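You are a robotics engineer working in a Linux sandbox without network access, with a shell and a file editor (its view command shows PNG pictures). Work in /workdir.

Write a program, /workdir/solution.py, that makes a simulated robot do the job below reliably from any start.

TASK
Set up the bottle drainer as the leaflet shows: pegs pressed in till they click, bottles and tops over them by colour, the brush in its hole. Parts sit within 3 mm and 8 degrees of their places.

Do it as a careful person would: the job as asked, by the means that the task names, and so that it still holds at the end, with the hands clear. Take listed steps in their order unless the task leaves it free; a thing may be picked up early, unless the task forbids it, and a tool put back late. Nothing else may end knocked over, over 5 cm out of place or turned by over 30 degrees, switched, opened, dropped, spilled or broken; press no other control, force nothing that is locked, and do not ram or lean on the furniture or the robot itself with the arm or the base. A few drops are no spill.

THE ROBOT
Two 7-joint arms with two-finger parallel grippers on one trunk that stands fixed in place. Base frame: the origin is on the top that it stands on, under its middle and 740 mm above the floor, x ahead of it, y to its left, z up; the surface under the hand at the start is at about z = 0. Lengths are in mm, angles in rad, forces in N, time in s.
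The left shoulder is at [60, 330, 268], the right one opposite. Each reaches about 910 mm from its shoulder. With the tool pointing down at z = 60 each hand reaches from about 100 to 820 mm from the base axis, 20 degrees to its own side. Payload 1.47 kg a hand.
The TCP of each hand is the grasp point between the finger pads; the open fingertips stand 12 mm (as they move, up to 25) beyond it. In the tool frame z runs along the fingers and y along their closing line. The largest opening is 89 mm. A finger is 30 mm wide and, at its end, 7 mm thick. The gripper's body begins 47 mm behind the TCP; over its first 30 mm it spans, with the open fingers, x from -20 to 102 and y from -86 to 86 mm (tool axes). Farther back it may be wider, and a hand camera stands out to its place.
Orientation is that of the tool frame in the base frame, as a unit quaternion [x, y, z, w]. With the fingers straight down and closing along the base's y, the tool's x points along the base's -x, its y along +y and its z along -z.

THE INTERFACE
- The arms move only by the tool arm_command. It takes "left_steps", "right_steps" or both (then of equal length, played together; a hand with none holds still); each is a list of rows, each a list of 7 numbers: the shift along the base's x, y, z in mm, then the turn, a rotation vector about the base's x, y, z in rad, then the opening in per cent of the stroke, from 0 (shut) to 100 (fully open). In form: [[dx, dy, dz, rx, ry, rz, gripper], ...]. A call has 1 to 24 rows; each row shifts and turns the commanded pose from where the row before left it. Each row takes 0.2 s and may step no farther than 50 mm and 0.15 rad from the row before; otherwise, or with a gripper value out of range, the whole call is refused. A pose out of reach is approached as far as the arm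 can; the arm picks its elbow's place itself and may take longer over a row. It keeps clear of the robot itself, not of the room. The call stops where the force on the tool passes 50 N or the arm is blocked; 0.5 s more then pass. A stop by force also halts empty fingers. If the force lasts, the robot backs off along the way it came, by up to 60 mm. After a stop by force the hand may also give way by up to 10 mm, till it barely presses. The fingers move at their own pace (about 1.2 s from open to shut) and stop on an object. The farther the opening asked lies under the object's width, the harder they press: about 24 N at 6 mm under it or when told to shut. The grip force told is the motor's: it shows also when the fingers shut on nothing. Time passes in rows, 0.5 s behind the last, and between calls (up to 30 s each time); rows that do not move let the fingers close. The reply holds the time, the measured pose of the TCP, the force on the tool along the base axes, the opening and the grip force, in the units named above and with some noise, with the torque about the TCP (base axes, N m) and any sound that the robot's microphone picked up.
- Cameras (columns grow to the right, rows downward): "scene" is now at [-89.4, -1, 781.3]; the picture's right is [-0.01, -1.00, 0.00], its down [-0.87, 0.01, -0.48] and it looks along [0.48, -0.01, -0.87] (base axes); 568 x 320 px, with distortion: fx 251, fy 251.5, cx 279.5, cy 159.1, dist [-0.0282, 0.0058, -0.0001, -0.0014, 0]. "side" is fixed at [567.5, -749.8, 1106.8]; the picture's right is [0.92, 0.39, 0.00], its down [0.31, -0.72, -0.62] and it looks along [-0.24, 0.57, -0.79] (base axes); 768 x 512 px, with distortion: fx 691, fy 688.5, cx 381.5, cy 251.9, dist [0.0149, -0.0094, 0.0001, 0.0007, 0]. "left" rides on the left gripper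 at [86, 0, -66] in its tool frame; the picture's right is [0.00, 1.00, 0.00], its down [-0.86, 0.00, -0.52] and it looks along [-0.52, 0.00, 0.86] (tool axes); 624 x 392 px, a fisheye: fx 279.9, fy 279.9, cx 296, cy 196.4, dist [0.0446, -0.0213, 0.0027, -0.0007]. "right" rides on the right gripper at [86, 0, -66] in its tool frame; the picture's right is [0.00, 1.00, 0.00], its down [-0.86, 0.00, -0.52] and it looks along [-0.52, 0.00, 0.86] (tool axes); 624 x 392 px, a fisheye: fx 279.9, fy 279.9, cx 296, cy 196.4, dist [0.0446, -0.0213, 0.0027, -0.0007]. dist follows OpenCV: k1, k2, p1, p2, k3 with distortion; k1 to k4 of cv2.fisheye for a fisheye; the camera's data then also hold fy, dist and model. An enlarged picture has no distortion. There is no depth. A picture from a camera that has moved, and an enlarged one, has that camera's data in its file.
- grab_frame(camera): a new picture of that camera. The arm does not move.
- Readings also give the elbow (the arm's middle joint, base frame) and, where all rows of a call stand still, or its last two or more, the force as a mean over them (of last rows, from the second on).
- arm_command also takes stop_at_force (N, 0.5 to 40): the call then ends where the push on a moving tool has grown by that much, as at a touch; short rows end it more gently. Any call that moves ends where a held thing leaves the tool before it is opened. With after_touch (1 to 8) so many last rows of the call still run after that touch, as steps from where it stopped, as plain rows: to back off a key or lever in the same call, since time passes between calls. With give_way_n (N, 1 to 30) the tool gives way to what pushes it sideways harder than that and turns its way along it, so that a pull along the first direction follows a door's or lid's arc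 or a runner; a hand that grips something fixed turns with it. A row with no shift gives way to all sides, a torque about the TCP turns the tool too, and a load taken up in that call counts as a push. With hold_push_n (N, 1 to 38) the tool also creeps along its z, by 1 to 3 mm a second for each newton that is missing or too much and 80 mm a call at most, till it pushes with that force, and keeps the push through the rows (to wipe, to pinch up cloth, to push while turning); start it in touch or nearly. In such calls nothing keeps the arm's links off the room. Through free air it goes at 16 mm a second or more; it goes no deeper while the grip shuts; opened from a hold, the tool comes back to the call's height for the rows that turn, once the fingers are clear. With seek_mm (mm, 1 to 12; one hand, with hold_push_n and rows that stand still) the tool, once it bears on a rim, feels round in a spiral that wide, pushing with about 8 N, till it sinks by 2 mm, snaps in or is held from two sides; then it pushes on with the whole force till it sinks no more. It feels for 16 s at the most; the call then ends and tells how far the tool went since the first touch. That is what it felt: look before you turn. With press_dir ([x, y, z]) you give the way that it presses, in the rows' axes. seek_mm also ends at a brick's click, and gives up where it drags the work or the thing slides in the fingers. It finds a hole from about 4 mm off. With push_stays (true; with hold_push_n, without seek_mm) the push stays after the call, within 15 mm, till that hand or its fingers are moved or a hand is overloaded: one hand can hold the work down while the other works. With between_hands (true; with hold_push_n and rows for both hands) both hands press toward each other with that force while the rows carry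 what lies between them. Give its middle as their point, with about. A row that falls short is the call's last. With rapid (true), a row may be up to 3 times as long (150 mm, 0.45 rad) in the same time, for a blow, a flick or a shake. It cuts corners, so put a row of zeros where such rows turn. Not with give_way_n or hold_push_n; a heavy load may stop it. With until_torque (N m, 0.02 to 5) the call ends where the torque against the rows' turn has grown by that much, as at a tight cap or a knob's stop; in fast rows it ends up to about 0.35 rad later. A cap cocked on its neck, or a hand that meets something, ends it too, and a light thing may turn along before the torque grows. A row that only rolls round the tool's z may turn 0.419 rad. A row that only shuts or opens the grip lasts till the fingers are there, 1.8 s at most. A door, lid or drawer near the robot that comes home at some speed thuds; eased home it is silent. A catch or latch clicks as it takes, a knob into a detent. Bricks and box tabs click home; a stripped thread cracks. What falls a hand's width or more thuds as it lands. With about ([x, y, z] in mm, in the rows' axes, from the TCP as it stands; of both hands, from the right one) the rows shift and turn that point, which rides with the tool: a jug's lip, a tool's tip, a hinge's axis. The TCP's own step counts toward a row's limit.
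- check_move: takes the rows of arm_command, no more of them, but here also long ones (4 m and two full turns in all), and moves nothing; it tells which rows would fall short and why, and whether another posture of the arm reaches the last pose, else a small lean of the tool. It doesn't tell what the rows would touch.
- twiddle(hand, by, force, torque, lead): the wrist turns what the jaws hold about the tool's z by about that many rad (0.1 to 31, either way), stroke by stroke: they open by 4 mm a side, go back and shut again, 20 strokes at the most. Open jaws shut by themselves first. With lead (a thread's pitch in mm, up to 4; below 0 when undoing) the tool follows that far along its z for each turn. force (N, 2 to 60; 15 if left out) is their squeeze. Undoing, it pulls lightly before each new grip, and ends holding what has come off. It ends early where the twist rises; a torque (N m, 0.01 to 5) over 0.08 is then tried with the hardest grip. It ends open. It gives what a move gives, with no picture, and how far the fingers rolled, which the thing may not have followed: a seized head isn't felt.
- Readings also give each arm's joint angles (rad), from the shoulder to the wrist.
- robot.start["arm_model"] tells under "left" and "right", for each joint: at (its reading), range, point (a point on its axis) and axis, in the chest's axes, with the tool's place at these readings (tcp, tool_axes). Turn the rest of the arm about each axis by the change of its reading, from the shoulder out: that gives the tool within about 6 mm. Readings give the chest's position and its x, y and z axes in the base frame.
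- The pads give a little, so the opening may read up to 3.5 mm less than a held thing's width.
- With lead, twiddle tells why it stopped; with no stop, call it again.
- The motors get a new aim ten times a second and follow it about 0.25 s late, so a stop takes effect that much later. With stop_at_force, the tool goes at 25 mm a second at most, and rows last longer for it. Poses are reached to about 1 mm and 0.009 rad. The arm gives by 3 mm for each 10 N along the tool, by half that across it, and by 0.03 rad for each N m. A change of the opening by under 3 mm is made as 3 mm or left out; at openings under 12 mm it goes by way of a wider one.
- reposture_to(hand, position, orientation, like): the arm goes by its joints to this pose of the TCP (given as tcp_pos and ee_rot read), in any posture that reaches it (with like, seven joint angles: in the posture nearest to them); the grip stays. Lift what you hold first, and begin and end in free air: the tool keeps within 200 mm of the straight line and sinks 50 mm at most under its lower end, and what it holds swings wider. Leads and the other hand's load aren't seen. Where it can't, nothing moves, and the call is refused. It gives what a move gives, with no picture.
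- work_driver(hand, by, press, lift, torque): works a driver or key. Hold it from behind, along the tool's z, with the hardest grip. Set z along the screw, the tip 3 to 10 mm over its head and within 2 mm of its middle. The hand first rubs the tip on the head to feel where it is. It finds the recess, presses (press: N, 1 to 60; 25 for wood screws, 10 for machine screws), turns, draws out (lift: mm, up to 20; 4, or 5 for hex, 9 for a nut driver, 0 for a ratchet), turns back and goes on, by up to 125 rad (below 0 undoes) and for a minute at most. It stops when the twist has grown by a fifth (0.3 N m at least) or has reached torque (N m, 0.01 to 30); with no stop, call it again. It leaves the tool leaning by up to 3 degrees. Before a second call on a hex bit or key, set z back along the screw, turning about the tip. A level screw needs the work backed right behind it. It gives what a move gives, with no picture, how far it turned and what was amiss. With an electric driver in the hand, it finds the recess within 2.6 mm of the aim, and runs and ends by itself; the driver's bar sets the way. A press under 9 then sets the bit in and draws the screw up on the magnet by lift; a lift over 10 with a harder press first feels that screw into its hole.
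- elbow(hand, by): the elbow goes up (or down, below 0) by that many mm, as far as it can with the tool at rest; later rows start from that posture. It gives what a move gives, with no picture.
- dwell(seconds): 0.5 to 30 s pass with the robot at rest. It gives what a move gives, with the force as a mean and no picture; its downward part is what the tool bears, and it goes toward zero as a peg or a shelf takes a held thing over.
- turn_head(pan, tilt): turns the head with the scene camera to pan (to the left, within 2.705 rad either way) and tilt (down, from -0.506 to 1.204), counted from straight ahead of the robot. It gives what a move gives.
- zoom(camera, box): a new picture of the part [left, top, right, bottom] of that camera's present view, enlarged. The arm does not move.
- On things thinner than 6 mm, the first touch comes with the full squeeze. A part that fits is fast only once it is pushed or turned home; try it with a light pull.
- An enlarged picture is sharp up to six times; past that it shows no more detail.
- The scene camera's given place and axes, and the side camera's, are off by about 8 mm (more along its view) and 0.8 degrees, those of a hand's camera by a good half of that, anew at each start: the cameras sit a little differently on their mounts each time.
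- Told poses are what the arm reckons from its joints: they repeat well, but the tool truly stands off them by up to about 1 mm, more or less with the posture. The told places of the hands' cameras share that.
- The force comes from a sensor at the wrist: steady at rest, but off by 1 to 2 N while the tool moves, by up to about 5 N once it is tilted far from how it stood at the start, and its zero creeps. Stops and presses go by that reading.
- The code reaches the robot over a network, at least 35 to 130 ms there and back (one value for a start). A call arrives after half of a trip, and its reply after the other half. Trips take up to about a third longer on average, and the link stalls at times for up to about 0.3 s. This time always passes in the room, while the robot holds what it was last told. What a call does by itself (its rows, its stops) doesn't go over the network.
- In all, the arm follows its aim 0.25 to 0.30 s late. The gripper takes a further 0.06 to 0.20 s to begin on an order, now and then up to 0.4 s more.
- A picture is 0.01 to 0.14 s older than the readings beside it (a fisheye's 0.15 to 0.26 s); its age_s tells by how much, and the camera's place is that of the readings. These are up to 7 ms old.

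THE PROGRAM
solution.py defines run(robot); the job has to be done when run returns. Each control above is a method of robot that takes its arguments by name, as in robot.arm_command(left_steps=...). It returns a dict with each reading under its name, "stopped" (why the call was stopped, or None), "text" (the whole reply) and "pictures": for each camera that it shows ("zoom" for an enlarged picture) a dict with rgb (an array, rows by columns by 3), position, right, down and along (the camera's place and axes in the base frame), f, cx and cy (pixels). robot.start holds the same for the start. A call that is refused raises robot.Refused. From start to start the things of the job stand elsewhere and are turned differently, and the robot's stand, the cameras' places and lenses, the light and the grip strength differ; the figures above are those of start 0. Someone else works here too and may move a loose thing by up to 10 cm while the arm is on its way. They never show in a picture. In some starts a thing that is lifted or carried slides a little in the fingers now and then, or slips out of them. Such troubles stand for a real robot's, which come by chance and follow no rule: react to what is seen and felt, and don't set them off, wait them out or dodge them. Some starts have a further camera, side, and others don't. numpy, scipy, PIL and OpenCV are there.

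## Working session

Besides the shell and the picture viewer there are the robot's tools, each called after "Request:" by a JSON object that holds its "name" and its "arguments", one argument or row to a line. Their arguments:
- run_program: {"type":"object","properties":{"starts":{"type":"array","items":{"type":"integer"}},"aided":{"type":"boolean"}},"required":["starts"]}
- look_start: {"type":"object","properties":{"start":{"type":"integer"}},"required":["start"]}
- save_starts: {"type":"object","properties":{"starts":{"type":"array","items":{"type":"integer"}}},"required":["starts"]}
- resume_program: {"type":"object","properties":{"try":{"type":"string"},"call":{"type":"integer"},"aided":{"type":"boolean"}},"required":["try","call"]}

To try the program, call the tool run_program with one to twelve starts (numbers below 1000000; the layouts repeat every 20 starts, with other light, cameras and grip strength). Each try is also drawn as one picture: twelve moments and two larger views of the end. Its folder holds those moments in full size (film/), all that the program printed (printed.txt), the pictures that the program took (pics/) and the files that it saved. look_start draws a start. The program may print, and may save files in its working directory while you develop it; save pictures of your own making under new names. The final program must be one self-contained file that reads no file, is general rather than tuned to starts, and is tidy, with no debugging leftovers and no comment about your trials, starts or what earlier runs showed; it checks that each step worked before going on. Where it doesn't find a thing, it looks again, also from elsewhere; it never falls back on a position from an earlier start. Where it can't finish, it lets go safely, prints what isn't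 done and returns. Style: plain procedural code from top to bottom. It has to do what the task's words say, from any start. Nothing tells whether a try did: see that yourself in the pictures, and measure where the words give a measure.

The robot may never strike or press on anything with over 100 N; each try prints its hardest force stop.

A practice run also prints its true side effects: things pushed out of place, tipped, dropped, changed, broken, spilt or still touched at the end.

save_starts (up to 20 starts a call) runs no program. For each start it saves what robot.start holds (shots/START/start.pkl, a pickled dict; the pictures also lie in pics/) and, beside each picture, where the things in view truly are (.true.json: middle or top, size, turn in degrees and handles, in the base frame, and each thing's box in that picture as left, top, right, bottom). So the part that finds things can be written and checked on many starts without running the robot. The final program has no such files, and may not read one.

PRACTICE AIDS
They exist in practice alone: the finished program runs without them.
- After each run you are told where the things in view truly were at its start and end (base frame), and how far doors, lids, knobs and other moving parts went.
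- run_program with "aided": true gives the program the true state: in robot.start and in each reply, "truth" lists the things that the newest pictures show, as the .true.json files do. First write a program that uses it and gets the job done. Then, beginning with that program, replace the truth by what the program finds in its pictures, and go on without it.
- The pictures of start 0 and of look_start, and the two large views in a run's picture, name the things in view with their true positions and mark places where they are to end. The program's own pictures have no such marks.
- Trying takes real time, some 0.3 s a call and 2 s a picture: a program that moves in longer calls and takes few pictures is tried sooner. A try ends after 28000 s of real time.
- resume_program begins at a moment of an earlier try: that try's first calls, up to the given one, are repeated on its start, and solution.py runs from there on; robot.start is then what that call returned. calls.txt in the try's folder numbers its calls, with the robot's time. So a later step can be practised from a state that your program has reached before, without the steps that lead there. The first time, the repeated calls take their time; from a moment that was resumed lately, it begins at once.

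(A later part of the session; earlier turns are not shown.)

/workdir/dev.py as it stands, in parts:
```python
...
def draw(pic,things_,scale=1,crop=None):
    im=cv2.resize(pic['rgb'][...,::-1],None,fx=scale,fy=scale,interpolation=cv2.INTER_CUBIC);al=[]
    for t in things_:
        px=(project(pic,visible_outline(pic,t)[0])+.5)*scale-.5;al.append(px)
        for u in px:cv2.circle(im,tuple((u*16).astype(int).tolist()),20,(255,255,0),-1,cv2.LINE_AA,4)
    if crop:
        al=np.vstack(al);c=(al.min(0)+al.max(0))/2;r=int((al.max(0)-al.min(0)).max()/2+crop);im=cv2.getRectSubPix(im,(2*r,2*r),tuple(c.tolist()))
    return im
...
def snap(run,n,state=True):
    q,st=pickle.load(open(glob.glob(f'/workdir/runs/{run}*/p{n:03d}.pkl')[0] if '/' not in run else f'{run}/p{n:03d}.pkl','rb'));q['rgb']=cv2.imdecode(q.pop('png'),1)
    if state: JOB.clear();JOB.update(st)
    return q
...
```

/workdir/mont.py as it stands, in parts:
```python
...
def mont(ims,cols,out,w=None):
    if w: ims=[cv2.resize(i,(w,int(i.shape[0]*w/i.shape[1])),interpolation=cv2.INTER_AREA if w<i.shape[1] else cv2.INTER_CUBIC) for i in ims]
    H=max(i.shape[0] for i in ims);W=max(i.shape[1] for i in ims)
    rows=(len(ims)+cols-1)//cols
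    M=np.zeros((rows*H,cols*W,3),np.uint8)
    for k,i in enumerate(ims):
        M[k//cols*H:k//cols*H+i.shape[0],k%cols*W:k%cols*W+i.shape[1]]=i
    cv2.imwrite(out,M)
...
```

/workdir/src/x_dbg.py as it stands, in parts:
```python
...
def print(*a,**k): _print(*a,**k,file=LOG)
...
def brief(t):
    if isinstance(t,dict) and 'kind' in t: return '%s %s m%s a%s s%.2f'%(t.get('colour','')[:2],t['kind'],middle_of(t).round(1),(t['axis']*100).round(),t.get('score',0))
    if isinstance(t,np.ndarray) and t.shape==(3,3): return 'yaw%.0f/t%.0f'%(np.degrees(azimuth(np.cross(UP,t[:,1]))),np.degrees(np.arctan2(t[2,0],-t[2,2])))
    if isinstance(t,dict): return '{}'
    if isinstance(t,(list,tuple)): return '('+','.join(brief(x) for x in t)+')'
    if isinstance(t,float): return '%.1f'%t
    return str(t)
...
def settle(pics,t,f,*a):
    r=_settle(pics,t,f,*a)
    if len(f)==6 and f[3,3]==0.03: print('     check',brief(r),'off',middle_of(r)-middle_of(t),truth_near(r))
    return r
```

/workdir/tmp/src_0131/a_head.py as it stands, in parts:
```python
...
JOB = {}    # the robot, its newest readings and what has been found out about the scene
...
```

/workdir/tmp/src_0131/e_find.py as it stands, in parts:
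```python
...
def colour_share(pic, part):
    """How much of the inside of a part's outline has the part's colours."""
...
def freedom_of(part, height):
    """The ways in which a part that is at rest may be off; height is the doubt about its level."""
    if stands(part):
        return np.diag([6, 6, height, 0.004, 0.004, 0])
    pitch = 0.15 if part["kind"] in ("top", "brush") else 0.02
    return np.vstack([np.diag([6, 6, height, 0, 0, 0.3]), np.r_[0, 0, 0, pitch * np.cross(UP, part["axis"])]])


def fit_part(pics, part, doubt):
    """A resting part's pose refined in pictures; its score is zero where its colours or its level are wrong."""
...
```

```bash
cd /workdir && cat src/g_look.py src/h_hands.py
```

```text
# ---------------------------------------------------------------- looking about

SEARCH_PLACES = [(310, 320), (310, -280), (140, -200), (140, 200), (140, -480), (140, 480), (330, 0), (500, 400),
                 (500, -400), (330, 560), (330, -560), (480, 0)]


def arrive(hand, tcp, axes, q, below=None):
    """Travel to a pose and tell whether the arm got there; if not, that pose is not tried again."""
    held = ARMS[hand]["held"]
    try:
        travel(hand, tcp, axes, q, below)
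    except Trouble:
        if held and not ARMS[hand]["held"]:
            raise
        JOB["barred"].append((hand, tcp if below is None else below, axes, 30))
        return False
    return True


def look_from(hand, tcp, yaw):
    tcp = off_walls(load_points(hand), tcp, tool_axes(yaw))
    q = any_posture(hand, tcp, tool_axes(yaw))
    return q is not None and arrive(hand, tcp, tool_axes(yaw), q)


def hole_centre(pic, place):
    """The middle of the dark disc that an open hole of the base makes near a place, or None."""
    patch = level_grid(place, 14, 0.2, BASE_TOP)
    red = sample(pic, pic["rgb"][..., 0].astype(np.float32), patch)
    _, _, stats, centres = cv2.connectedComponentsWithStats((red < 0.62 * np.median(red)).astype(np.uint8))
    for (_, _, wide, high, area), centre in zip(stats[1:], centres[1:]):
        size = 0.4 * np.sqrt(area / np.pi)
        if 9 < size < 17 and 0.2 * max(wide, high) < size + 1.2 and in_view(pic, patch).all():
            return patch[0, 0] + [*(0.2 * centre), 0]
    return None


def follow_plate(pic, kind, least=0.6):
    """Bring a known plate's pose up to date from a picture; tell whether it was seen."""
    plate = settle([pic], JOB[kind], PLATE_FREEDOM)
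    if plate["score"] < 0.8:
        found = find_plate(pic, kind, JOB[kind]["foot"], 120)
        plate = found if found["score"] > plate["score"] + 0.03 else plate
    if plate["score"] > least:
        JOB[kind] = plate
    return plate["score"] > least


def view_scene():
    """The base and the leaflet as the head's camera sees them."""
    bases, leaflets = [], []
    for hand in HANDS:
        park(hand)
    for pan, y in ((0, 0), (0.3, 200), (-0.3, -200)):
        order("turn_head", pan=pan, tilt=1.065)
        JOB["lenses"]["scene"] = prepared("scene", order("grab_frame", camera="scene")["pictures"]["scene"])
        middle = np.array([300.0, y, 0])
        bases.append(find_plate(photo("scene", box_corners(middle, [260, 220, 0])), "base", middle, 200))
        leaflets.append(find_leaflet(JOB["lenses"]["scene"]))
        if min(bases[-1]["score"], leaflets[-1]["score"]) > 0.75:
            break
    return [max(plates, key=lambda plate: plate["score"]) for plates in (bases, leaflets)]


def calibrate(hand):
    """Fit a hand camera's mount, and the base, to the holes as seen from four sides; tell whether they agree."""
    seen = []
    for along, height, yaw in ((70, 300, -1.8), (-50, 200, -0.6), (50, 200, 0.6), (-70, 300, 1.8)):
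        if look_from(hand, on_plate(JOB["base"], [along, 0, height]), bearing(hand, JOB["base"]["foot"]) + yaw):
            pic = photo(hand, on_plate(JOB["base"], CORNERS["base"]), 12)
            follow_plate(pic, "base", 0.4)
            centres = [(hole, hole_centre(pic, on_plate(JOB["base"], hole))) for hole in HOLES["base"]]
            seen += [(pic, hole, project(pic, centre)) for hole, centre in centres if centre is not None]
    if len(seen) < 16:
        return False

    def base_at(x):
        return dict(JOB["base"], foot=np.array([*x[6:8], 0]), axis=heading(x[8]))

    def misfit(x):
        return np.ravel([(at_height(mounted(pic, x), pixel, BASE_TOP) - on_plate(base_at(x), hole))[:2]
                         for pic, hole, pixel in seen])

    fit = least_squares(misfit, [*ARMS[hand]["fix"], *JOB["base"]["foot"][:2], azimuth(JOB["base"]["axis"])],
                        x_scale=[1, 1, 1, 0.003, 0.003, 0.003, 1, 1, 0.003], loss="soft_l1", f_scale=0.3)
    if fit.fun.std() > 0.45:
        return False
    ARMS[hand]["fix"], JOB["base"] = fit.x[:6], base_at(fit.x)
    note_wood(mounted(seen[0][0], fit.x), JOB["base"])
    return True


def forget(part):
    JOB["loose"] = [known for known in JOB["loose"] if known is not part]


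def two_views(place, side, points):
    """Pictures of some points around a place from two directions, as near as may be to side(hand)."""
    for hand in sorted(HANDS, key=lambda hand: norm(place - shoulder(hand)) + 120 * ARMS[hand]["parked"]):
        pics = []
        for yaw in side(hand) + np.array([0.6, -0.6, -1.5, 1.5, 2.4, -2.4]):
            if look_from(hand, np.array([*place[:2], 320]) + 100 * heading(yaw), yaw):
                pics.append(photo(hand, points))
            if len(pics) == 2:
                return pics
    return []


def look_at(place, aside=0.0):
    """Bring what is known about the things around a place up to date."""
    ring = [place + 25 * UP + 170 * heading(angle) for angle in YAWS]
    pics = two_views(place, lambda hand: bearing(hand, place) + aside, ring)
    if not pics:
        return
    for kind in ("base", "tray"):
        if kind in JOB and norm(JOB[kind]["foot"] - place) < 110:
            follow_plate(pics[0], kind)
    for part in list(JOB["loose"]):
        if all(unhidden(pic, beads(part)[0], part).mean() > 0.7 and len(visible_outline(pic, part)[0]) > 20
               for pic in pics):
            forget(part)
            part = fit_part(pics, part, 1)
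            if part["score"] > 0.55:
                JOB["loose"].append(part)
    find_parts(pics, place, 190)
    pegs = [middle_of(part) for part in JOB["loose"] if part["colour"] == "peg" and norm(part["foot"] - place) < 220]
    if pegs and "tray" not in JOB:
        tray = max((find_plate(pic, "tray", np.mean(pegs, axis=0), 120) for pic in pics), key=lambda t: t["score"])
        if tray["score"] > 0.6:
            JOB["tray"] = tray


def search(rounds):
    """Look for the missing parts: first where one went missing, then all over the table, round after round."""
    hints, JOB["hints"] = JOB["hints"], []
    for aside in (0, 1.6, -1.6)[:rounds]:
        for index, place in enumerate(hints + SEARCH_PLACES):
            if index == len(hints) + 2 and "tray" in JOB and ("short peg", "peg") in missing_sorts():
                look_at(on_plate(JOB["tray"], [0, -50, 0]), aside)
            if missing_sorts():
                look_at(np.array([*place[:2], 0.0]), aside)


def survey():
    """Find the base, the leaflet and all parts, and get both hand cameras calibrated."""
    JOB["base"], JOB["leaflet"] = view_scene()
    rough = JOB["base"]["foot"]
    for hand in ("right", "left"):
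        if not any(calibrate(hand) for _ in range(3)):
            raise Trouble(f"the {hand} camera does not make out the base's holes")
    if norm(JOB["base"]["foot"] - rough) < 30:
        JOB["leaflet"]["foot"] = JOB["leaflet"]["foot"] + JOB["base"]["foot"] - rough
    search(2)


# ---------------------------------------------------------------- taking and setting down

def clear_above(hover, axes, points):
    """The place at or over hover at which the tool's points are well above all things near them."""
    return hover + max(depth_in(height_map(12, fixtures=False), points, hover, axes) + 12, 0) * UP


def come_over(hand, tcp, axes, hover, q):
    """Bring an empty hand, wide open so that its camera sees between the fingers, over a pose."""
    set_opening(hand, STROKE)
    if not arrive(hand, clear_above(hover, axes, gripper_points(STROKE)), axes, q, tcp):
        raise Trouble(f"the {hand} hand does not get over that place")


def trim(hand, tcp, axes, point):
    """Take out the arm's slack, so that a point of the tool is right where it is at a pose."""
    for _ in range(5):
        now, now_axes = tool_pose(hand)
        error, lean = tcp + axes @ point - now - now_axes @ point, turn_between(now_axes, axes)
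        if norm(error[:2]) < 0.35 and abs(error[2]) < 1.5 and norm(lean) < 0.008:
            break
        step_by(hand, 0.9 * error - 0.7 * np.cross(lean, axes @ point), 0.7 * lean)


def descend(hand, tcp, axes, point=np.zeros(3)):
    """Go to over a pose and gently down to it; tell whether nothing was in the way."""
    move(hand, np.array([*tcp[:2], tool_pose(hand)[0][2]]), axes)
    ARMS[hand]["zero"] = force(hand)
    if not move(hand, tcp + 16 * UP, axes, step=20, stop_at_force=4):
        return False
    trim(hand, tcp + 16 * UP, axes, point)
    move(hand, np.array([*tool_pose(hand)[0][:2], tcp[2]]), step=2, stop_at_force=4)
    return tool_pose(hand)[0][2] < tcp[2] + 2.2


def ease(hand):
    """Give way to what pushes the tool till it barely presses."""
    for _ in range(8):
        push = norm(load(hand))
        if push < 1.8:
            break
        step_by(hand, 0.5 * load(hand) * min(1, 8 / push))


def rise(hand):
    tcp, axes = tool_pose(hand)
    points = load_points(hand) if ARMS[hand]["held"] else gripper_points(STROKE)
    top = clear_above(hover_over(points, tcp, axes, HOVER), axes, points)
    if top[2] > tcp[2] + 24:
        move(hand, tcp + 24 * UP, step=8)
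    move(hand, top)


def feel_down(hand, tcp, axes, limit):
    """Step down to a little under a pose, giving way to side forces; give the height over it at the end.

    It ends at a click, where the push passes limit(height over the pose), or before the fingers touch down.
    """
    JOB["clicked"] = False
    lowest_tcp = max(floor_height(tcp) + 0.8 - (finger_corners(opening(hand)) @ axes[2]).min(), tcp[2] - 7)
    for _ in range(60):
        (now, now_axes), push = tool_pose(hand), load(hand)
        if JOB["clicked"] or push[2] > limit(now[2] - tcp[2]) or now[2] < lowest_tcp + 0.7:
            break
        if not step_by(hand, [*(0.5 * push[:2] * (norm(push[:2]) > 0.8)), -1.5], 0.7 * turn_between(now_axes, axes)):
            break
    return tool_pose(hand)[0][2] - tcp[2]


def close_look(part, hand, tcp, axes, hover, q):
    """Come over a part, looking at it from two places; give it as it is seen, or None if it has moved."""
    pics = []
    set_opening(hand, STROKE)
    for aside in sorted((70 * axes[:, 1], -70 * axes[:, 1]), key=lambda way: norm(hover + way - tool_pose(hand)[0])):
        place = clear_above(off_walls(gripper_points(STROKE), hover + aside, axes), axes, gripper_points(STROKE))
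        if not pics and inverse(hand, place, axes, q) is not None and arrive(hand, place, axes, q):
            pics.append(photo(hand, bounds(part, 40)))
    come_over(hand, tcp, axes, hover, q)
    pics.append(photo(hand, bounds(part, 40)))
    forget(part)
    seen = fit_part([pic for pic in pics[:-1] if unhidden(pic, beads(part)[0], part).mean() > 0.6] + pics[-1:], part, 0.3)
    if seen["score"] < 0.5:
        JOB["hints"].insert(0, middle_of(part))
        raise Trouble(f"the {part['kind']} is not where it was")
    if "tray" in JOB and over_plate(JOB["tray"], middle_of(seen)) and not stands(seen):
        JOB["tray"] = settle(pics, JOB["tray"], PLATE_FREEDOM / 4, 4)
    if max(norm(seen["foot"] - part["foot"]), norm(middle_of(seen) - middle_of(part))) > 3:
        JOB["loose"].append(seen)
        return None
    return seen


def grip(hand, part, tcp, axes, planned):
    """Go down to a pose and shut the fingers on a part."""
    set_opening(hand, planned["open"])
    if not descend(hand, tcp, axes):
        JOB["barred"].append((hand, tcp, axes, 4))
        raise Trouble(f"the fingers met something on their way to the {part['kind']}")
    ease(hand)
    set_opening(hand, 0)
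    if not -4.5 < opening(hand) - planned["span"] < 2.5:
        set_opening(hand, planned["open"])
        raise Trouble(f"the fingers did not shut on the {part['kind']}")
    held = seen_from(part, *tool_pose(hand))
    axis = unit(held["axis"] * ([0, 1, 0] if end_on(held) else [1, 0, 1]))
    ARMS[hand]["held"] = dict(planned, colour=part["colour"], axis=axis, width=opening(hand), lifted=True, home=part,
                              foot=middle_of(held) * [1, 0, 1] - axis * length(part["kind"]) / 2, pick=(tcp, axes))


def take(part, plan):
    """Pick a part up as planned; tell whether it was near enough to the plan's place for that."""
    hand, (tcp, axes, *_) = plan["hand"], plan["pick"]
    seen = close_look(part, hand, *plan["pick"])
    if seen:
        spin = turn([0, 0, 0 if stands(part) else azimuth(seen["axis"]) - azimuth(part["axis"])])
        JOB["hints"].insert(0, middle_of(seen))
        grip(hand, seen, middle_of(seen) + spin @ (tcp - middle_of(part)), spin @ axes, plan["held"])
        JOB["hints"].pop(0)
        rise(hand)
    return bool(seen)


def drag_out(part):
    """Roll and slide a lying part out of a tight spot under the shut fingertips; tell whether there is a way."""
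    maps, across = height_maps(part), unit(np.cross(UP, part["axis"]))
    centres, radii = beads(part, 2)
    crest = centres[:, 2] + radii > (centres[:, 2] + radii).max() - 0.3
    top = centres[crest].mean(0) + radii[crest].max() * UP
    ways = [turn(lean * across) @ tool_axes(azimuth(side * across)) for lean in (0, 0.3, -0.3, 0.6, -0.6)
            for side in (-1, 1)]
    for shift in ways_out(part):
        roll = (shift @ across) * across
        poses = [(top - roll / 2 - axes @ [0, np.clip(-99 * axes[2, 1], -7, 7), fingertip(0)], axes) for axes in ways]
        plan = touch_plan([(tcp, axes) for tcp, axes in poses
                           if cramp(maps, gripper_points(0), tcp + shift + roll, axes) < np.inf], maps)
        if plan:
            break
    else:
        return False
    hand, tcp, axes, _, _ = plan
    seen = close_look(part, *plan)
    if seen:
        JOB["hints"].insert(0, middle_of(seen) + shift)
        tcp = tcp + middle_of(seen) - middle_of(part)
        set_opening(hand, 0)
        if descend(hand, tcp + 4 * UP, axes) and feel_down(hand, tcp, axes, lambda short: 2) > -3:
            move(hand, tool_pose(hand)[0] + shift + roll, step=2.5, stop_at_force=6)
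        ease(hand)
        rise(hand)
    return True


def follow_held(hand):
    """Look how the held part sits, as it may have slid or swung in the fingers."""
    pic = photo(hand, bounds(carried(ARMS[hand]["held"], *tool_pose(hand)), 12))
    tcp, axes = pic["tool"]
    part = carried(ARMS[hand]["held"], tcp, axes)
    lever = middle_of(part) - (tcp + 12 * axes[:, 2])
    freedom = np.array([[*(0.7 * axes[:, 0]), 0, 0, 0], [*(0.3 * axes[:, 1]), 0, 0, 0], [*(2 * axes[:, 2]), 0, 0, 0],
                        [0, 0, 5, 0, 0, 0], 0.02 * np.r_[np.cross(axes[:, 1], lever), axes[:, 1]]])
    seen = settle([pic], part, freedom)
    if seen["score"] > 0.5:
        ARMS[hand]["held"] = seen_from(seen, tcp, axes)


def carry_over(hand, goal):
    """Bring the held part over a goal, turned so that the hand has room there."""
    held, maps = ARMS[hand]["held"], height_maps()
    for _ in range(5):
        place = easiest(hand, placings(held, goal), maps, gripper_points(round(held["open"])), HOVER)
        if not place:
            break
        _, tcp, axes, hover, q = place
        points = load_points(hand)
        if arrive(hand, clear_above(hover_over(points, hover, axes, HOVER), axes, points), axes, q, tcp):
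            return
    raise Trouble(f"the {held['kind']} cannot be carried there")


def lower(hand, goal, press=False):
    """Lower the held part onto or into a goal and ease the push; give the height that it stays short of it."""
    foot, entry = ARMS[hand]["held"]["foot"], SUNK.get(goal["kind"], 0) * stands(goal)
    tcp, axes = line_up(ARMS[hand]["held"], goal, tool_pose(hand)[1])
    JOB["clicked"] = False
    if descend(hand, tcp + (entry + 4) * UP, axes, foot) and norm(load(hand)) < 1.5:
        trim(hand, tcp + (tool_pose(hand)[0] - tcp) * UP, axes, foot)
        feel_down(hand, tcp, axes, lambda short: 32 if press and short < 12 else 7 if entry else 2.5)
    short = tool_pose(hand)[0][2] - tcp[2]
    ease(hand)
    return short


def let_go(hand):
    """Open the fingers and rise; give the part where it was left."""
    held, ARMS[hand]["held"] = ARMS[hand]["held"], None
    part = carried({key: held[key] for key in ("kind", "colour", "foot", "axis")}, *tool_pose(hand))
    set_opening(hand, held["open"])
    rise(hand)
    set_opening(hand, STROKE)
    return part


def put_down(hand, goal):
    """Put the held part down at a free place."""
    carry_over(hand, goal)
    follow_held(hand)
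    lower(hand, goal)
    JOB["loose"].append(dict(let_go(hand), score=1.0))
```

```bash
cd /workdir && cat src/i_job.py src/x_dbg.py src/x_res.py dev.py lg.sh build.sh
```

```text
# ---------------------------------------------------------------- the leaflet's steps

def name_of(slot):
    kind, colour, hole, _ = SLOTS[slot]
    return f"{kind} in hole {hole + 1}" if colour == "peg" else f"{colour} {kind}"


def check_base(hand):
    """A picture that shows the base where it was; or None, if it has been moved and found again."""
    before = on_plate(JOB["base"], CORNERS["base"])
    pic = photo(hand, before)
    if follow_plate(pic, "base", 0.65):
        return pic if norm(on_plate(JOB["base"], CORNERS["base"]) - before).max() < 8 else None
    for yaw in bearing(hand, JOB["base"]["foot"]) + np.array([0, 1.5, -1.5]):
        if look_from(hand, JOB["base"]["foot"] + 340 * UP + 60 * heading(yaw), yaw) and follow_plate(
                photo(hand, box_corners(JOB["base"]["foot"], [230, 230, 0])), "base", 0.55):
            return None
    raise Trouble("the base is not to be seen")


def press_home(slot):
    """Press with shut fingertips on a peg that stands in its hole; tell whether it is home."""
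    foot, maps = seated(slot)["foot"], height_maps()
    dome = foot + (length(SLOTS[slot][0]) - 7) * UP
    for tilts in ((0,), (0.22, -0.22), (0.35, -0.35)):
        ways = [tool_axes(yaw, tilt) for yaw in YAWS for tilt in tilts]
        plan = touch_plan([(dome - (7 + fingertip(0)) * axes[:, 2], axes) for axes in ways], maps)
        if plan:
            break
    else:
        raise Trouble("no hand gets at the peg from above")
    hand, tcp, axes, _, _ = plan
    come_over(*plan)
    if not check_base(hand):
        return False
    tcp = tcp + seated(slot)["foot"] - foot
    set_opening(hand, 0)
    if not descend(hand, tcp + 14 * UP, axes):
        raise Trouble("the fingertips met something over the peg")
    short, push = feel_down(hand, tcp, axes, lambda short: 40), load(hand)[2]
    ease(hand)
    rise(hand)
    if short < -3 and push < 5:
        JOB["started"] = False
        JOB["hints"].insert(0, tcp)
        raise Trouble("the peg does not stand in its hole")
    return JOB["clicked"] or short < 1.2


def in_place(part, slot):
    goal, entry = seated(slot), SUNK.get(part["kind"], length(part["kind"]) / 2)
    off = part["foot"] + entry * part["axis"] - goal["foot"] - entry * UP
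    return norm(off[:2]) < 2.2 and abs(off[2]) < 4 and part["axis"][2] > np.cos(0.1)


def misplaced(slots):
    """Those of some slots whose parts are not seen at their places; a part seen beside its place is loose again."""
    places = [seated(slot)["foot"] for slot in slots] + [JOB["base"]["foot"]]
    pics = two_views(np.mean(places, axis=0), lambda hand: azimuth(JOB["base"]["axis"]) - np.pi / 2,
                     np.vstack([on_plate(JOB["base"], CORNERS["base"])] + [bounds(seated(slot), 5) for slot in slots]))
    if not pics or not follow_plate(pics[0], "base", 0.5):
        JOB["hints"].append(JOB["base"]["foot"])
        return list(slots)
    JOB["base"], wrong = settle(pics, JOB["base"], PLATE_FREEDOM), []
    for slot in slots:
        seen = settle(pics, seated(slot), np.diag([5, 5, 2, 0.03, 0.03, 0]))
        if seen["score"] < 0.5:
            JOB["hints"].append(seated(slot)["foot"])
        elif in_place(seen, slot):
            continue
        else:
            JOB["loose"].append(seen)
        wrong.append(slot)
    return wrong


def install(hand, slot):
    """Bring the held part to its place on the base; tell whether it is done with."""
    kind, press = SLOTS[slot][0], SLOTS[slot][1] == "peg"
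    misses = [np.zeros(3)] * 2 + [1.4 * heading(angle) for angle in np.array([0, 3, 1, 4, 2, 5]) * np.pi / 3]
    for miss in misses:
        carry_over(hand, seated(slot))
        pic = check_base(hand)
        if not pic:
            continue
        follow_held(hand)
        goal = seated(slot)
        hole = hole_centre(pic, goal["foot"]) if kind in SUNK else None
        if hole is not None and norm((hole - goal["foot"])[:2]) < 2:
            goal["foot"][:2] = hole[:2]
        short = lower(hand, dict(goal, foot=goal["foot"] + miss), press)
        if press and (JOB["clicked"] or short < 9):
            JOB["started"] = True
            let_go(hand)
            return JOB["clicked"]
        if not press and short < (12 if kind == "brush" else 6):
            let_go(hand)
            return not misplaced([slot])
        rise(hand)
    raise Trouble(f"the {kind} does not go into its place")


def candidates(slot):
    """The loose parts that fit a slot, after a search if there is cause for one."""
    if JOB["hints"] or not any((part["kind"], part["colour"]) == SLOTS[slot][:2] for part in JOB["loose"]):
        search(3)
    parts = [part for part in JOB["loose"] if (part["kind"], part["colour"]) == SLOTS[slot][:2]]
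    if not parts:
        raise Trouble(f"no {SLOTS[slot][0]} is to be seen")
    return parts


def advance(slot):
    """Make one attempt at a slot, or one step toward it; tell whether its part is now in place."""
    if JOB["started"]:
        return press_home(slot)
    parts = candidates(slot)
    for part in parts:
        if in_place(part, slot):
            forget(part)
            JOB["started"] = part["colour"] == "peg"
            return not JOB["started"]
    for planner in (best_plan, relay_plan):
        plans = [(part, planner(part, seated(slot), height_maps(part))) for part in parts]
        plans = [(plan["cost"] + 5 * (not stands(part)), part, plan) for part, plan in plans if plan]
        if plans:
            _, part, plan = min(plans, key=lambda option: option[0])
            if not take(part, plan):
                return False
            if "station" not in plan:
                return install(plan["hand"], slot)
            put_down(plan["hand"], plan["station"])
            return False
    if any(drag_out(part) for part in parts if not stands(part)):
        return False
    JOB["barred"] = []
    raise Trouble(f"there is no way to take the {SLOTS[slot][0]}")


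def recover():
    """After trouble: get the hands up, and put a held part back."""
    for hand, arm in ARMS.items():
        try:
            if not arm["parked"]:
                rise(hand)
            if arm["held"]:
                pick = arm["held"]["pick"]
                put_down(hand, arm["held"]["home"])
                JOB["barred"].append((hand, *pick, 6))
        except Trouble as trouble:
            print("While recovering:", trouble)


def fill(slot):
    """Do one step of the leaflet; tell whether it worked."""
    JOB["barred"], JOB["started"] = [], False
    for _ in range(16):
        try:
            if advance(slot):
                JOB["filled"].append(slot)
                return True
        except Trouble as trouble:
            print(f"{name_of(slot)}: {trouble}")
            recover()
    return False


def set_up():
    """Do the leaflet's steps in their order, and those again whose parts a last look finds out of place."""
    for _ in range(3):
        if not all(fill(slot) for slot in range(len(SLOTS)) if slot not in JOB["filled"]):
            return
        wrong = misplaced([slot for slot in JOB["filled"] if SLOTS[slot][1] != "peg"])
        JOB["filled"] = [slot for slot in JOB["filled"] if slot not in wrong]
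        if not wrong:
            return


def run(robot):
    wake(robot)
    try:
        survey()
        set_up()
    except Trouble as trouble:
        print("Stopped:", trouble)
    for hand in HANDS:
        park(hand)
    undone = [name_of(slot) for slot in range(len(SLOTS)) if slot not in JOB["filled"]]
    print("Not done: " + ", ".join(undone) if undone else "The drainer is set up.")


import pickle,time,re
np.set_printoptions(precision=1,suppress=True,linewidth=200)
DBG={'n':0,'calls':0}
_print=print;LOG=open('log.txt','w',buffering=1)
def print(*a,**k): _print(*a,**k,file=LOG)
def now_(): return '%5.0f #%d'%(JOB['reading']['time'],DBG['calls'])
def brief(t):
    if isinstance(t,dict) and 'kind' in t: return '%s %s m%s a%s s%.2f'%(t.get('colour','')[:2],t['kind'],middle_of(t).round(1),(t['axis']*100).round(),t.get('score',0))
    if isinstance(t,np.ndarray) and t.shape==(3,3): return 'yaw%.0f/t%.0f'%(np.degrees(azimuth(np.cross(UP,t[:,1]))),np.degrees(np.arctan2(t[2,0],-t[2,2])))
    if isinstance(t,dict): return '{}'
    if isinstance(t,(list,tuple)): return '('+','.join(brief(x) for x in t)+')'
    if isinstance(t,float): return '%.1f'%t
    return str(t)
def trace(name,args=True,res=True):
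    f=globals()[name]
    def g(*a,**k):
        try: r=f(*a,**k)
        except Trouble as e: print(now_(),name,brief(a) if args else '','RAISED',e);raise
        print(now_(),name,brief(a) if args else '','->',brief(r) if res else '');return r
    globals()[name]=g
_order=order;SEEN=set()
STD=re.compile(r'^(time|(left|right)_(tcp_pos|ee_rot|force|mean force|moment|width|grip_force|joint angles|elbow)|chest|head pan|(left|right) joints allow|every row|truth|heard)')
def order(tool,**k):
    DBG['calls']+=1
    try: r=_order(tool,**k)
    except Trouble as e: print(now_(),'REFUSED',str(e)[:300]);raise
    if tool=='check_move':
        if 'short' in r['text']: print(now_(),'verdict',r['text'][:300].replace('\n',' | '))
    else:
        for l in r['text'].split('\n'):
            key=re.sub(r'[-0-9.]+','',l)[:60]
            if not STD.match(l) and (key not in SEEN or tool in('arm_command','reposture_to') and 'picture' not in l and 'png' not in l): SEEN.add(key);print(now_(),'  TEXT',tool,l[:300])
    return r
_photo=photo
def photo(*a,**k):
    p=_photo(*a,**k);DBG['n']+=1
    st={k:JOB[k] for k in('base','tray','leaflet','loose','filled','wood') if k in JOB}
    q={k:v for k,v in p.items() if k!='rgb'};q['png']=cv2.imencode('.png',p['rgb'])[1]
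    pickle.dump((q,st),open('p%03d.pkl'%DBG['n'],'wb'));print(now_(),'photo',DBG['n'],a[0]);return p
_take=take_reply
def take_reply(h,r):
    if r.get('heard') or r.get('stopped'): print(now_(),'  !',r.get('heard'),str(r['stopped'])[:90],np.array(r[h+'_tcp_pos']),np.array(r[h+'_force']))
    return _take(h,r)
_lsq=least_squares
def least_squares(*a,**k):
    s=_lsq(*a,**k);print('calib n',len(s.fun)//2,'std %.2f'%s.fun.std(),s.x[:3],s.x[3:6]*1000);return s
_look=look_at
def look_at(*a):
    _look(*a);print(now_(),'look_at',brief(a),'missing',missing_sorts())
for n_ in('reposture','find_plate','find_leaflet'): trace(n_)
for n_ in('take','grip','lower','let_go','press_home','misplaced','install','fill','descend','close_look','drag_out'): trace(n_)
def truth_near(p):
    T=[t for t in JOB['reading'].get('truth',[]) if 'centre' in t and p['kind'].split()[-1] in t['name']]
    if not T: return ''
    t=min(T,key=lambda t:norm(middle_of(p)-t['centre']));return 'TRUE d%s tilt%s z%s'%(np.array(t['centre'])-middle_of(p),t.get('tilt'),t.get('foot_top_z'))
_fh=follow_held
def follow_held(h):
    a=ARMS[h]['held'];_fh(h);b=ARMS[h]['held'];command(h,rest_rows(h,2))
    print(now_(),'held',a['kind'],'foot',a['foot'],'->',b['foot'],'dax',(b['axis']-a['axis'])*100,'s%.2f'%b.get('score',0),'same' if a is b else '',truth_near(carried(b,*tool_pose(h))))
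_fd=feel_down
def feel_down(h,tcp,axes,limit):
    global command
    c=command;L=[]
    def cc(*a,**k):
        r=c(*a,**k);L.append('%.1f:%.0f,%.0f,%.0f'%(tool_pose(h)[0][2]-tcp[2],*force(h)));return r
    command=cc
    try: return _fd(h,tcp,axes,limit)
    finally: command=c;print(now_(),'feel',*L,'dxy',(tool_pose(h)[0]-tcp)[:2],'CLICK' if JOB['clicked'] else '')
_fp=follow_plate
def follow_plate(pic,kind,*a):
    r=_fp(pic,kind,*a);print('      ',brief(JOB[kind]));return r
_bp=take
def take(part,plan):
    print(now_(),'PLAN',brief(part),plan['hand'],'cost %.1f w%.0f'%(plan['cost'],plan['held']['open']),'pick',brief(plan['pick'][:2]),'place',brief(plan['place'][:2]),'station '+brief(plan['station']) if 'station' in plan else '');return _bp(part,plan)
_settle=settle
def settle(pics,t,f,*a):
    r=_settle(pics,t,f,*a)
    if len(f)==6 and f[3,3]==0.03: print('     check',brief(r),'off',middle_of(r)-middle_of(t),truth_near(r))
    return r


def resume(robot,s,run=None,n=None):
    S=pickle.load(open(f'/workdir/shots/{s%20}/start.pkl','rb'))
    class R0: start=dict(S,**{k:v for k,v in robot.start.items() if k not in('pictures',)})
    wake(R0);JOB['robot']=robot
    for h in HANDS: ARMS[h]['grip']=min(100,opening(h)/STROKE*100)
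    if run:
        q,st=pickle.load(open(f'/workdir/runs/{run}/p{n:03d}.pkl','rb'));JOB.update(st)
        fx=[l for l in open(f'/workdir/runs/{run}/log.txt') if l.startswith('calib')][:2]
        for h,l in zip(('right','left'),fx):
            v=np.array(l[l.index('['):].replace('[',' ').replace(']',' ').split(),float);ARMS[h]['fix']=v*[1,1,1,.001,.001,.001]
        for h in HANDS: ARMS[h]['parked']=abs(abs(tool_pose(h)[0][1])-690)<5
def save(name,p): cv2.imwrite(name+'.png',p['rgb'][...,::-1])
import json,glob,pickle,sys
exec(''.join(open(f).read() for f in sorted(glob.glob('/workdir/src/[a-w]_*.py'))))
from mont import mont
np.set_printoptions(precision=2,suppress=True,linewidth=200)
def load(f):
    f=f[:-4] if f.endswith('.png') else f
    c={k:(np.array(v,float) if isinstance(v,list) else v) for k,v in json.load(open(f+'.json')).items()}
    c['rgb']=cv2.imread(f+'.png')[...,::-1].copy();c['axes']=np.c_[c['right'],c['down'],c['along']];return c
def truth(s):
    T={}
    for f in glob.glob(f'/workdir/shots/{s%20}/pics/*.true.json'):
        for t in json.load(open(f))['things']: T[(t['name'],tuple(t.get('centre',[0])))]=t
    return list(T.values())
def things(name,T): return [t for t in T if t['name']==name]
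def plane_view(pic,o,u,v,ur,vr,step,grid=10):
    U,V=np.meshgrid(np.arange(ur[0],ur[1],step),np.arange(vr[1],vr[0],-step))
    im=sample(pic,pic['rgb'],o+U[...,None]*u+V[...,None]*v)[...,::-1].copy();ov=im.copy()
    for a in range(int(np.ceil(ur[0]/grid))*grid,int(ur[1]),grid):
        x=int(round((a-ur[0])/step));cv2.line(ov,(x,0),(x,9999),(255,255,0),1)
        if a%(2*grid)==0:cv2.putText(im,str(a),(x,10),0,.35,(0,0,255));cv2.putText(ov,str(a),(x,10),0,.35,(0,0,255))
    for a in range(int(np.ceil(vr[0]/grid))*grid,int(vr[1]),grid):
        y=int(round((vr[1]-a)/step));cv2.line(ov,(0,y),(9999,y),(255,255,0),1);cv2.putText(im,str(a),(0,y),0,.35,(0,0,255));cv2.putText(ov,str(a),(0,y),0,.35,(0,0,255))
    return cv2.addWeighted(im,.75,ov,.25,0)
KIND={'long peg':'long peg','short peg':'short peg','teat brush':'brush'}
def kind_of(n): return KIND.get(n) or ('bottle' if 'baby' in n else 'top' if 'bottle top' in n else None)
def true_part(t,h=0):
    k=kind_of(t['name']);a=UP if t['tilt']<45 else heading(h);c=np.array(t['centre'],float)
    if t['tilt']<45:c[2]=t['foot_top_z'][0]+length(k)/2
    return dict(kind=k,colour=t['name'].split()[0] if k in('bottle','top') else None,foot=c-a*length(k)/2,axis=a)
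def draw(pic,things_,scale=1,crop=None):
    im=cv2.resize(pic['rgb'][...,::-1],None,fx=scale,fy=scale,interpolation=cv2.INTER_CUBIC);al=[]
    for t in things_:
        px=(project(pic,visible_outline(pic,t)[0])+.5)*scale-.5;al.append(px)
        for u in px:cv2.circle(im,tuple((u*16).astype(int).tolist()),20,(255,255,0),-1,cv2.LINE_AA,4)
    if crop:
        al=np.vstack(al);c=(al.min(0)+al.max(0))/2;r=int((al.max(0)-al.min(0)).max()/2+crop);im=cv2.getRectSubPix(im,(2*r,2*r),tuple(c.tolist()))
    return im
def data(pat='01[23]_*'):
    for f in sorted(glob.glob(f'/workdir/runs/{pat}/d.pkl')):yield f.split('/')[-2],pickle.load(open(f,'rb'))
def fresh(name=None,D=None):
    JOB.clear();JOB.update(loose=[],filled=[],wood={})
    if name:
        JOB['wood']={k:v[1:] for k,v in pickle.load(open(f'/workdir/runs/{name}/ref.pkl','rb')).items()}
        for v in D.values():
            if isinstance(v,dict) and 'tool' in v:v.update(width=89,held=None)
def true_plate(t,kind): return dict(kind=kind,foot=np.array([*t['centre'][:2],0.]),axis=heading(np.radians(t['yaw'])))
def yaw_of(p): return np.degrees(np.arctan2(p['axis'][1],p['axis'][0]))
def offline(s):
    class R0: start=pickle.load(open(f'/workdir/shots/{s%20}/start.pkl','rb'))
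    wake(R0);T=truth(s);JOB['base']=true_plate(things('drainer base',T)[0],'base')
    L=things('drainer leaflet',T)
    if L:JOB['leaflet']=true_plate(L[0],'leaflet');JOB['leaflet']['foot'][0]-=96
    lp=things('long peg',T);tr=dict(kind='tray',foot=np.r_[np.mean([t['centre'][:2] for t in lp],0),0],axis=heading(np.radians(lp[0]['yaw'])));tr['foot']=on_plate(tr,[0,-10,0]);JOB['tray']=tr
    return T
def tilt_of(R): return np.degrees(np.arctan2(R[2,0],-R[2,2]))

def snap(run,n,state=True):
    q,st=pickle.load(open(glob.glob(f'/workdir/runs/{run}*/p{n:03d}.pkl')[0] if '/' not in run else f'{run}/p{n:03d}.pkl','rb'));q['rgb']=cv2.imdecode(q.pop('png'),1)
    if state: JOB.clear();JOB.update(st)
    return q
def brief(t): return '%s %s m%s a%s s%.2f'%(t.get('colour','')[:2],t['kind'],middle_of(t).round(1),(t['axis']*100).round(),t.get('score',0))
#!/bin/bash
# lg.sh RUN : terse summary of each start's log
for d in /workdir/runs/$1*; do echo "== $(basename $d) $(tail -1 $d/log.txt | cut -c1-150)"; grep -E "^[a-zA-Z]" $d/log.txt | grep -vE "^calib|^The drainer|^Not done" | cut -c1-150 | uniq -c | head -${2:-8}; grep -E " ! " $d/log.txt | grep -v "snap None" | cut -c1-170 | head -${2:-8}; done
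#!/bin/bash
cd /workdir; cat src/[a-w]_*.py "$@" > solution.py; python3 -m py_compile solution.py
```

```bash
cd /workdir && ls runs | tail -8; ls runs/023_*20*/ | head -5; grep -n "drag_out" runs/023_*_20/log.txt 2>/dev/null | head -3; grep -n "drag_out" runs/023*33*/log.txt | head -3
```

```text
020_start3
020_start5
021_start5
022_start5
023_start20
023_start21
023_start25
023_start33
calls.txt
film
film.png
log.txt
p001.pkl
284:  762 #513 drag_out (pe short peg m[234.2 160.7  11.3] a[-94.  33.  -2.] s0.90) -> True
300:  794 #529 drag_out (pe short peg m[236.9 164.7  11.1] a[-95.  33.  -0.] s0.93) RAISED the short peg is not where it was
320:  832 #550 drag_out (pe short peg m[236.6 163.8  11.1] a[-95.  31.  -0.] s0.91) RAISED the short peg is not where it was
```

```bash
cd /workdir && sed -n 262,345p runs/023_start33/log.txt | cut -c1-230
```

```text
  738 #495 close_look (pe short peg m[234.2 160.7  11.3] a[-94.  33.  -2.] s0.90,right,[231.2 157.6  42.5],yaw71/t0,[231.2 157.6 169.4],[ 1.2  0.2 -0.   2.   0.   1.  -0. ]) -> pe short peg m[235.2 161.4  11.2] a[-95.  30.  -2.] s
  738 #496   TEXT arm_command stops so far: 1, the hardest at 50 N
  740 #497   TEXT arm_command stops so far: 1, the hardest at 50 N
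  741 #498   TEXT arm_command stops so far: 1, the hardest at 50 N
  746 #499   TEXT arm_command stops so far: 1, the hardest at 50 N
  747 #500   TEXT arm_command stops so far: 1, the hardest at 50 N
  748 #501   TEXT arm_command stops so far: 1, the hardest at 50 N
  748 #502   TEXT arm_command stops so far: 1, the hardest at 50 N
  749 #503   TEXT arm_command stops so far: 1, the hardest at 50 N
  750 #504   TEXT arm_command stops so far: 1, the hardest at 50 N
  752 #504 descend (right,[232.3 158.2  46.4],yaw71/t0) -> True
  752 #505   TEXT arm_command stops so far: 1, the hardest at 50 N
  753 #506   TEXT arm_command stops so far: 1, the hardest at 50 N
  754 #507   TEXT arm_command stops so far: 1, the hardest at 50 N
  755 #508   TEXT arm_command stops so far: 1, the hardest at 50 N
  756 #508 feel 2.5:0,-0,-1 0.9:0,0,-0 -0.8:0,0,-0 -0.4:-0,-1,4 dxy [0.9 1. ] 
  756 #509   TEXT arm_command stops so far: 1, the hardest at 50 N
  756 #509   TEXT arm_command stopped in row 6 (right hand): the force on the tool changed by as much as was asked; the commanded pose now lies on the row's line, as far along as the tool got
  756 #509   ! None stopped in row 6 (right hand): the force on the tool changed by as much as was asked; the  [241.2 160.8  41.8] [1.3 0.  1.9]
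  759 #511   TEXT arm_command stops so far: 1, the hardest at 50 N
  760 #512   TEXT arm_command stops so far: 1, the hardest at 50 N
  761 #513   TEXT arm_command stops so far: 1, the hardest at 50 N
  762 #513 drag_out (pe short peg m[234.2 160.7  11.3] a[-94.  33.  -2.] s0.90) -> True
  762 #514   TEXT arm_command stops so far: 1, the hardest at 50 N
  764 #515   TEXT reposture_to stops so far: 1, the hardest at 50 N
  768 #515 reposture (right,[ 150. -540.  380.],yaw109/t0,[-0.1 -1.  -0.5  2.2 -0.4  1.9 -2.4]) -> None
  768 #517   TEXT arm_command stops so far: 1, the hardest at 50 N
  773 #518   TEXT arm_command stops so far: 1, the hardest at 50 N
  776 #519 photo 59 left
  776 #521   TEXT arm_command stops so far: 1, the hardest at 50 N
  780 #522 photo 60 left
  780 #522 look_at ([259.2 161.4   0. ],0) missing []
  780 #523   TEXT arm_command stops so far: 1, the hardest at 50 N
  784 #525   TEXT arm_command stops so far: 1, the hardest at 50 N
  789 #526 photo 61 left
  789 #528   TEXT arm_command stops so far: 1, the hardest at 50 N
  794 #529 photo 62 left
  794 #529 close_look (pe short peg m[236.9 164.7  11.1] a[-95.  33.  -0.] s0.93,left,[232.9 165.1  43.3],yaw-109/t0,[232.9 165.1 170.3],[ 0.7 -0.5 -0.   2.7  0.1  1.3 -1.3]) RAISED the short peg is not where it was
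  794 #529 drag_out (pe short peg m[236.9 164.7  11.1] a[-95.  33.  -0.] s0.93) RAISED the short peg is not where it was
short peg in hole 6: the short peg is not where it was
  794 #530   TEXT arm_command stops so far: 1, the hardest at 50 N
  795 #532   TEXT arm_command stops so far: 1, the hardest at 50 N
  800 #533   TEXT arm_command stops so far: 1, the hardest at 50 N
  803 #534 photo 63 left
  803 #536   TEXT arm_command stops so far: 1, the hardest at 50 N
  807 #537 photo 64 left
  807 #537 look_at ([236.9 164.7   0. ],0) missing [('short peg', 'peg')]
  807 #539   TEXT arm_command stops so far: 1, the hardest at 50 N
  813 #540   TEXT arm_command stops so far: 1, the hardest at 50 N
  815 #541 photo 65 left
  815 #543   TEXT arm_command stops so far: 1, the hardest at 50 N
  820 #544 photo 66 left
  820 #544 look_at ([310. 320.   0.],0) missing []
  820 #546   TEXT arm_command stops so far: 1, the hardest at 50 N
  828 #547 photo 67 left
  828 #549   TEXT arm_command stops so far: 1, the hardest at 50 N
  832 #550 photo 68 left
  832 #550 close_look (pe short peg m[236.6 163.8  11.1] a[-95.  31.  -0.] s0.91,left,[232.8 164.6  43.3],yaw-108/t0,[232.8 164.6 170.3],[ 0.7 -0.5 -0.   2.7  0.1  1.3 -1.2]) RAISED the short peg is not where it was
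  832 #550 drag_out (pe short peg m[236.6 163.8  11.1] a[-95.  31.  -0.] s0.91) RAISED the short peg is not where it was
short peg in hole 6: the short peg is not where it was
  832 #551   TEXT arm_command stops so far: 1, the hardest at 50 N
  833 #553   TEXT arm_command stops so far: 1, the hardest at 50 N
  839 #554   TEXT arm_command stops so far: 1, the hardest at 50 N
  841 #555 photo 69 left
  841 #557   TEXT arm_command stops so far: 1, the hardest at 50 N
  845 #558 photo 70 left
  845 #558 look_at ([236.6 163.8   0. ],0) missing []
  845 #560   TEXT arm_command stops so far: 1, the hardest at 50 N
  852 #561 photo 71 left
  852 #563   TEXT arm_command stops so far: 1, the hardest at 50 N
  857 #564 photo 72 left
  857 #564 close_look (pe short peg m[236.8 164.6  11. ] a[-94.  33.   0.] s0.92,left,[232.9 165.1  43.3],yaw-109/t0,[232.9 165.1 170.3],[ 0.7 -0.5 -0.   2.7  0.1  1.3 -1.3]) RAISED the short peg is not where it was
  857 #564 drag_out (pe short peg m[236.8 164.6  11. ] a[-94.  33.   0.] s0.92) RAISED the short peg is not where it was
short peg in hole 6: the short peg is not where it was
  857 #565   TEXT arm_command stops so far: 1, the hardest at 50 N
  858 #567   TEXT arm_command stops so far: 1, the hardest at 50 N
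  864 #568   TEXT arm_command stops so far: 1, the hardest at 50 N
  866 #569 photo 73 left
  866 #571   TEXT arm_command stops so far: 1, the hardest at 50 N
  870 #572 photo 74 left
  870 #572 look_at ([236.8 164.6   0. ],0) missing [('short peg', 'peg')]
  870 #574   TEXT arm_command stops so far: 1, the hardest at 50 N
  877 #575   TEXT arm_command stops so far: 1, the hardest at 50 N
  878 #576 photo 75 left
```

```bash
cd /workdir && sed -i "s/|every row|truth|heard)/|every row|truth|heard|stops so far)/" src/x_dbg.py && cat > tmp/a.py <<'E'
from dev import *
ims=[]
for n in (60,61,62):
    p=snap('runs/023_start33',n)
    pegs=[x for x in JOB['loose'] if x['kind']=='short peg']
    if n==60: 
        snap('runs/023_start33',61);pegs=[x for x in JOB['loose'] if x['kind']=='short peg']
    print([brief(x) for x in pegs])
    im=draw(p,pegs,1,90);cv2.imwrite(f'tmp/a{n}.png',im)
    f=fit_part([p],pegs[0],.3);s=settle([p],pegs[0],freedom_of(pegs[0],.3));print(n,brief(f),brief(s),colour_share(p,s),JOB['wood'])
mont('tmp/m.png',3,500,[f'tmp/a{n}.png' for n in (60,61,62)])
E
./py tmp/a.py; cat mont.py
```

```text
['pe short peg m[236.9 164.7  11.1] a[-95.  33.  -0.] s0.93']
60 pe short peg m[236.9 165.2  11.1] a[-94.  33.  -0.] s0.00 pe short peg m[236.9 165.2  11.1] a[-94.  33.  -0.] s0.93 0.23181152 {'right': array([0.26, 0.44], dtype=float32), 'left': array([0.33, 0.51], dtype=float32)}
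['pe short peg m[236.9 164.7  11.1] a[-95.  33.  -0.] s0.93']
61 pe short peg m[236.9 164.4  11.1] a[-95.  32.   0.] s0.00 pe short peg m[236.9 164.4  11.1] a[-95.  32.   0.] s0.94 0.15883091 {'right': array([0.26, 0.44], dtype=float32), 'left': array([0.33, 0.51], dtype=float32)}
['pe short peg m[236.9 164.7  11.1] a[-95.  33.  -0.] s0.93']
62 pe short peg m[236.9 164.4  11.1] a[-95.  32.   0.] s0.00 pe short peg m[236.9 164.4  11.1] a[-95.  32.   0.] s0.92 0.31911057 {'right': array([0.26, 0.44], dtype=float32), 'left': array([0.33, 0.51], dtype=float32)}
import sys,cv2,numpy as np
def mont(ims,cols,out,w=None):
    if w: ims=[cv2.resize(i,(w,int(i.shape[0]*w/i.shape[1])),interpolation=cv2.INTER_AREA if w<i.shape[1] else cv2.INTER_CUBIC) for i in ims]
    H=max(i.shape[0] for i in ims);W=max(i.shape[1] for i in ims)
    rows=(len(ims)+cols-1)//cols
    M=np.zeros((rows*H,cols*W,3),np.uint8)
    for k,i in enumerate(ims):
        M[k//cols*H:k//cols*H+i.shape[0],k%cols*W:k%cols*W+i.shape[1]]=i
    cv2.imwrite(out,M)
if __name__=='__main__':
    out,cols,w=sys.argv[1],int(sys.argv[2]),int(sys.argv[3])
    ims=[]
    for f in sys.argv[4:]:
        i=cv2.imread(f); cv2.putText(i,f.split('/')[-1][:-4],(3,14),0,0.5,(0,255,255),1); ims.append(i)
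    mont(ims,cols,out,w)Traceback (most recent call last):
  File "/workdir/tmp/a.py", line 11, in <module>
    mont('tmp/m.png',3,500,[f'tmp/a{n}.png' for n in (60,61,62)])
    ~~~~^^^^^^^^^^^^^^^^^^^^^^^^^^^^^^^^^^^^^^^^^^^^^^^^^^^^^^^^^
  File "/workdir/mont.py", line 3, in mont
    if w: ims=[cv2.resize(i,(w,int(i.shape[0]*w/i.shape[1])),interpolation=cv2.INTER_AREA if w<i.shape[1] else cv2.INTER_CUBIC) for i in ims]
                                   ^^^^^^^
AttributeError: 'str' object has no attribute 'shape'
```

```bash
cd /workdir && ./py mont.py tmp/m.png 3 450 tmp/a60.png tmp/a61.png tmp/a62.png
```

```text
(no output)
```

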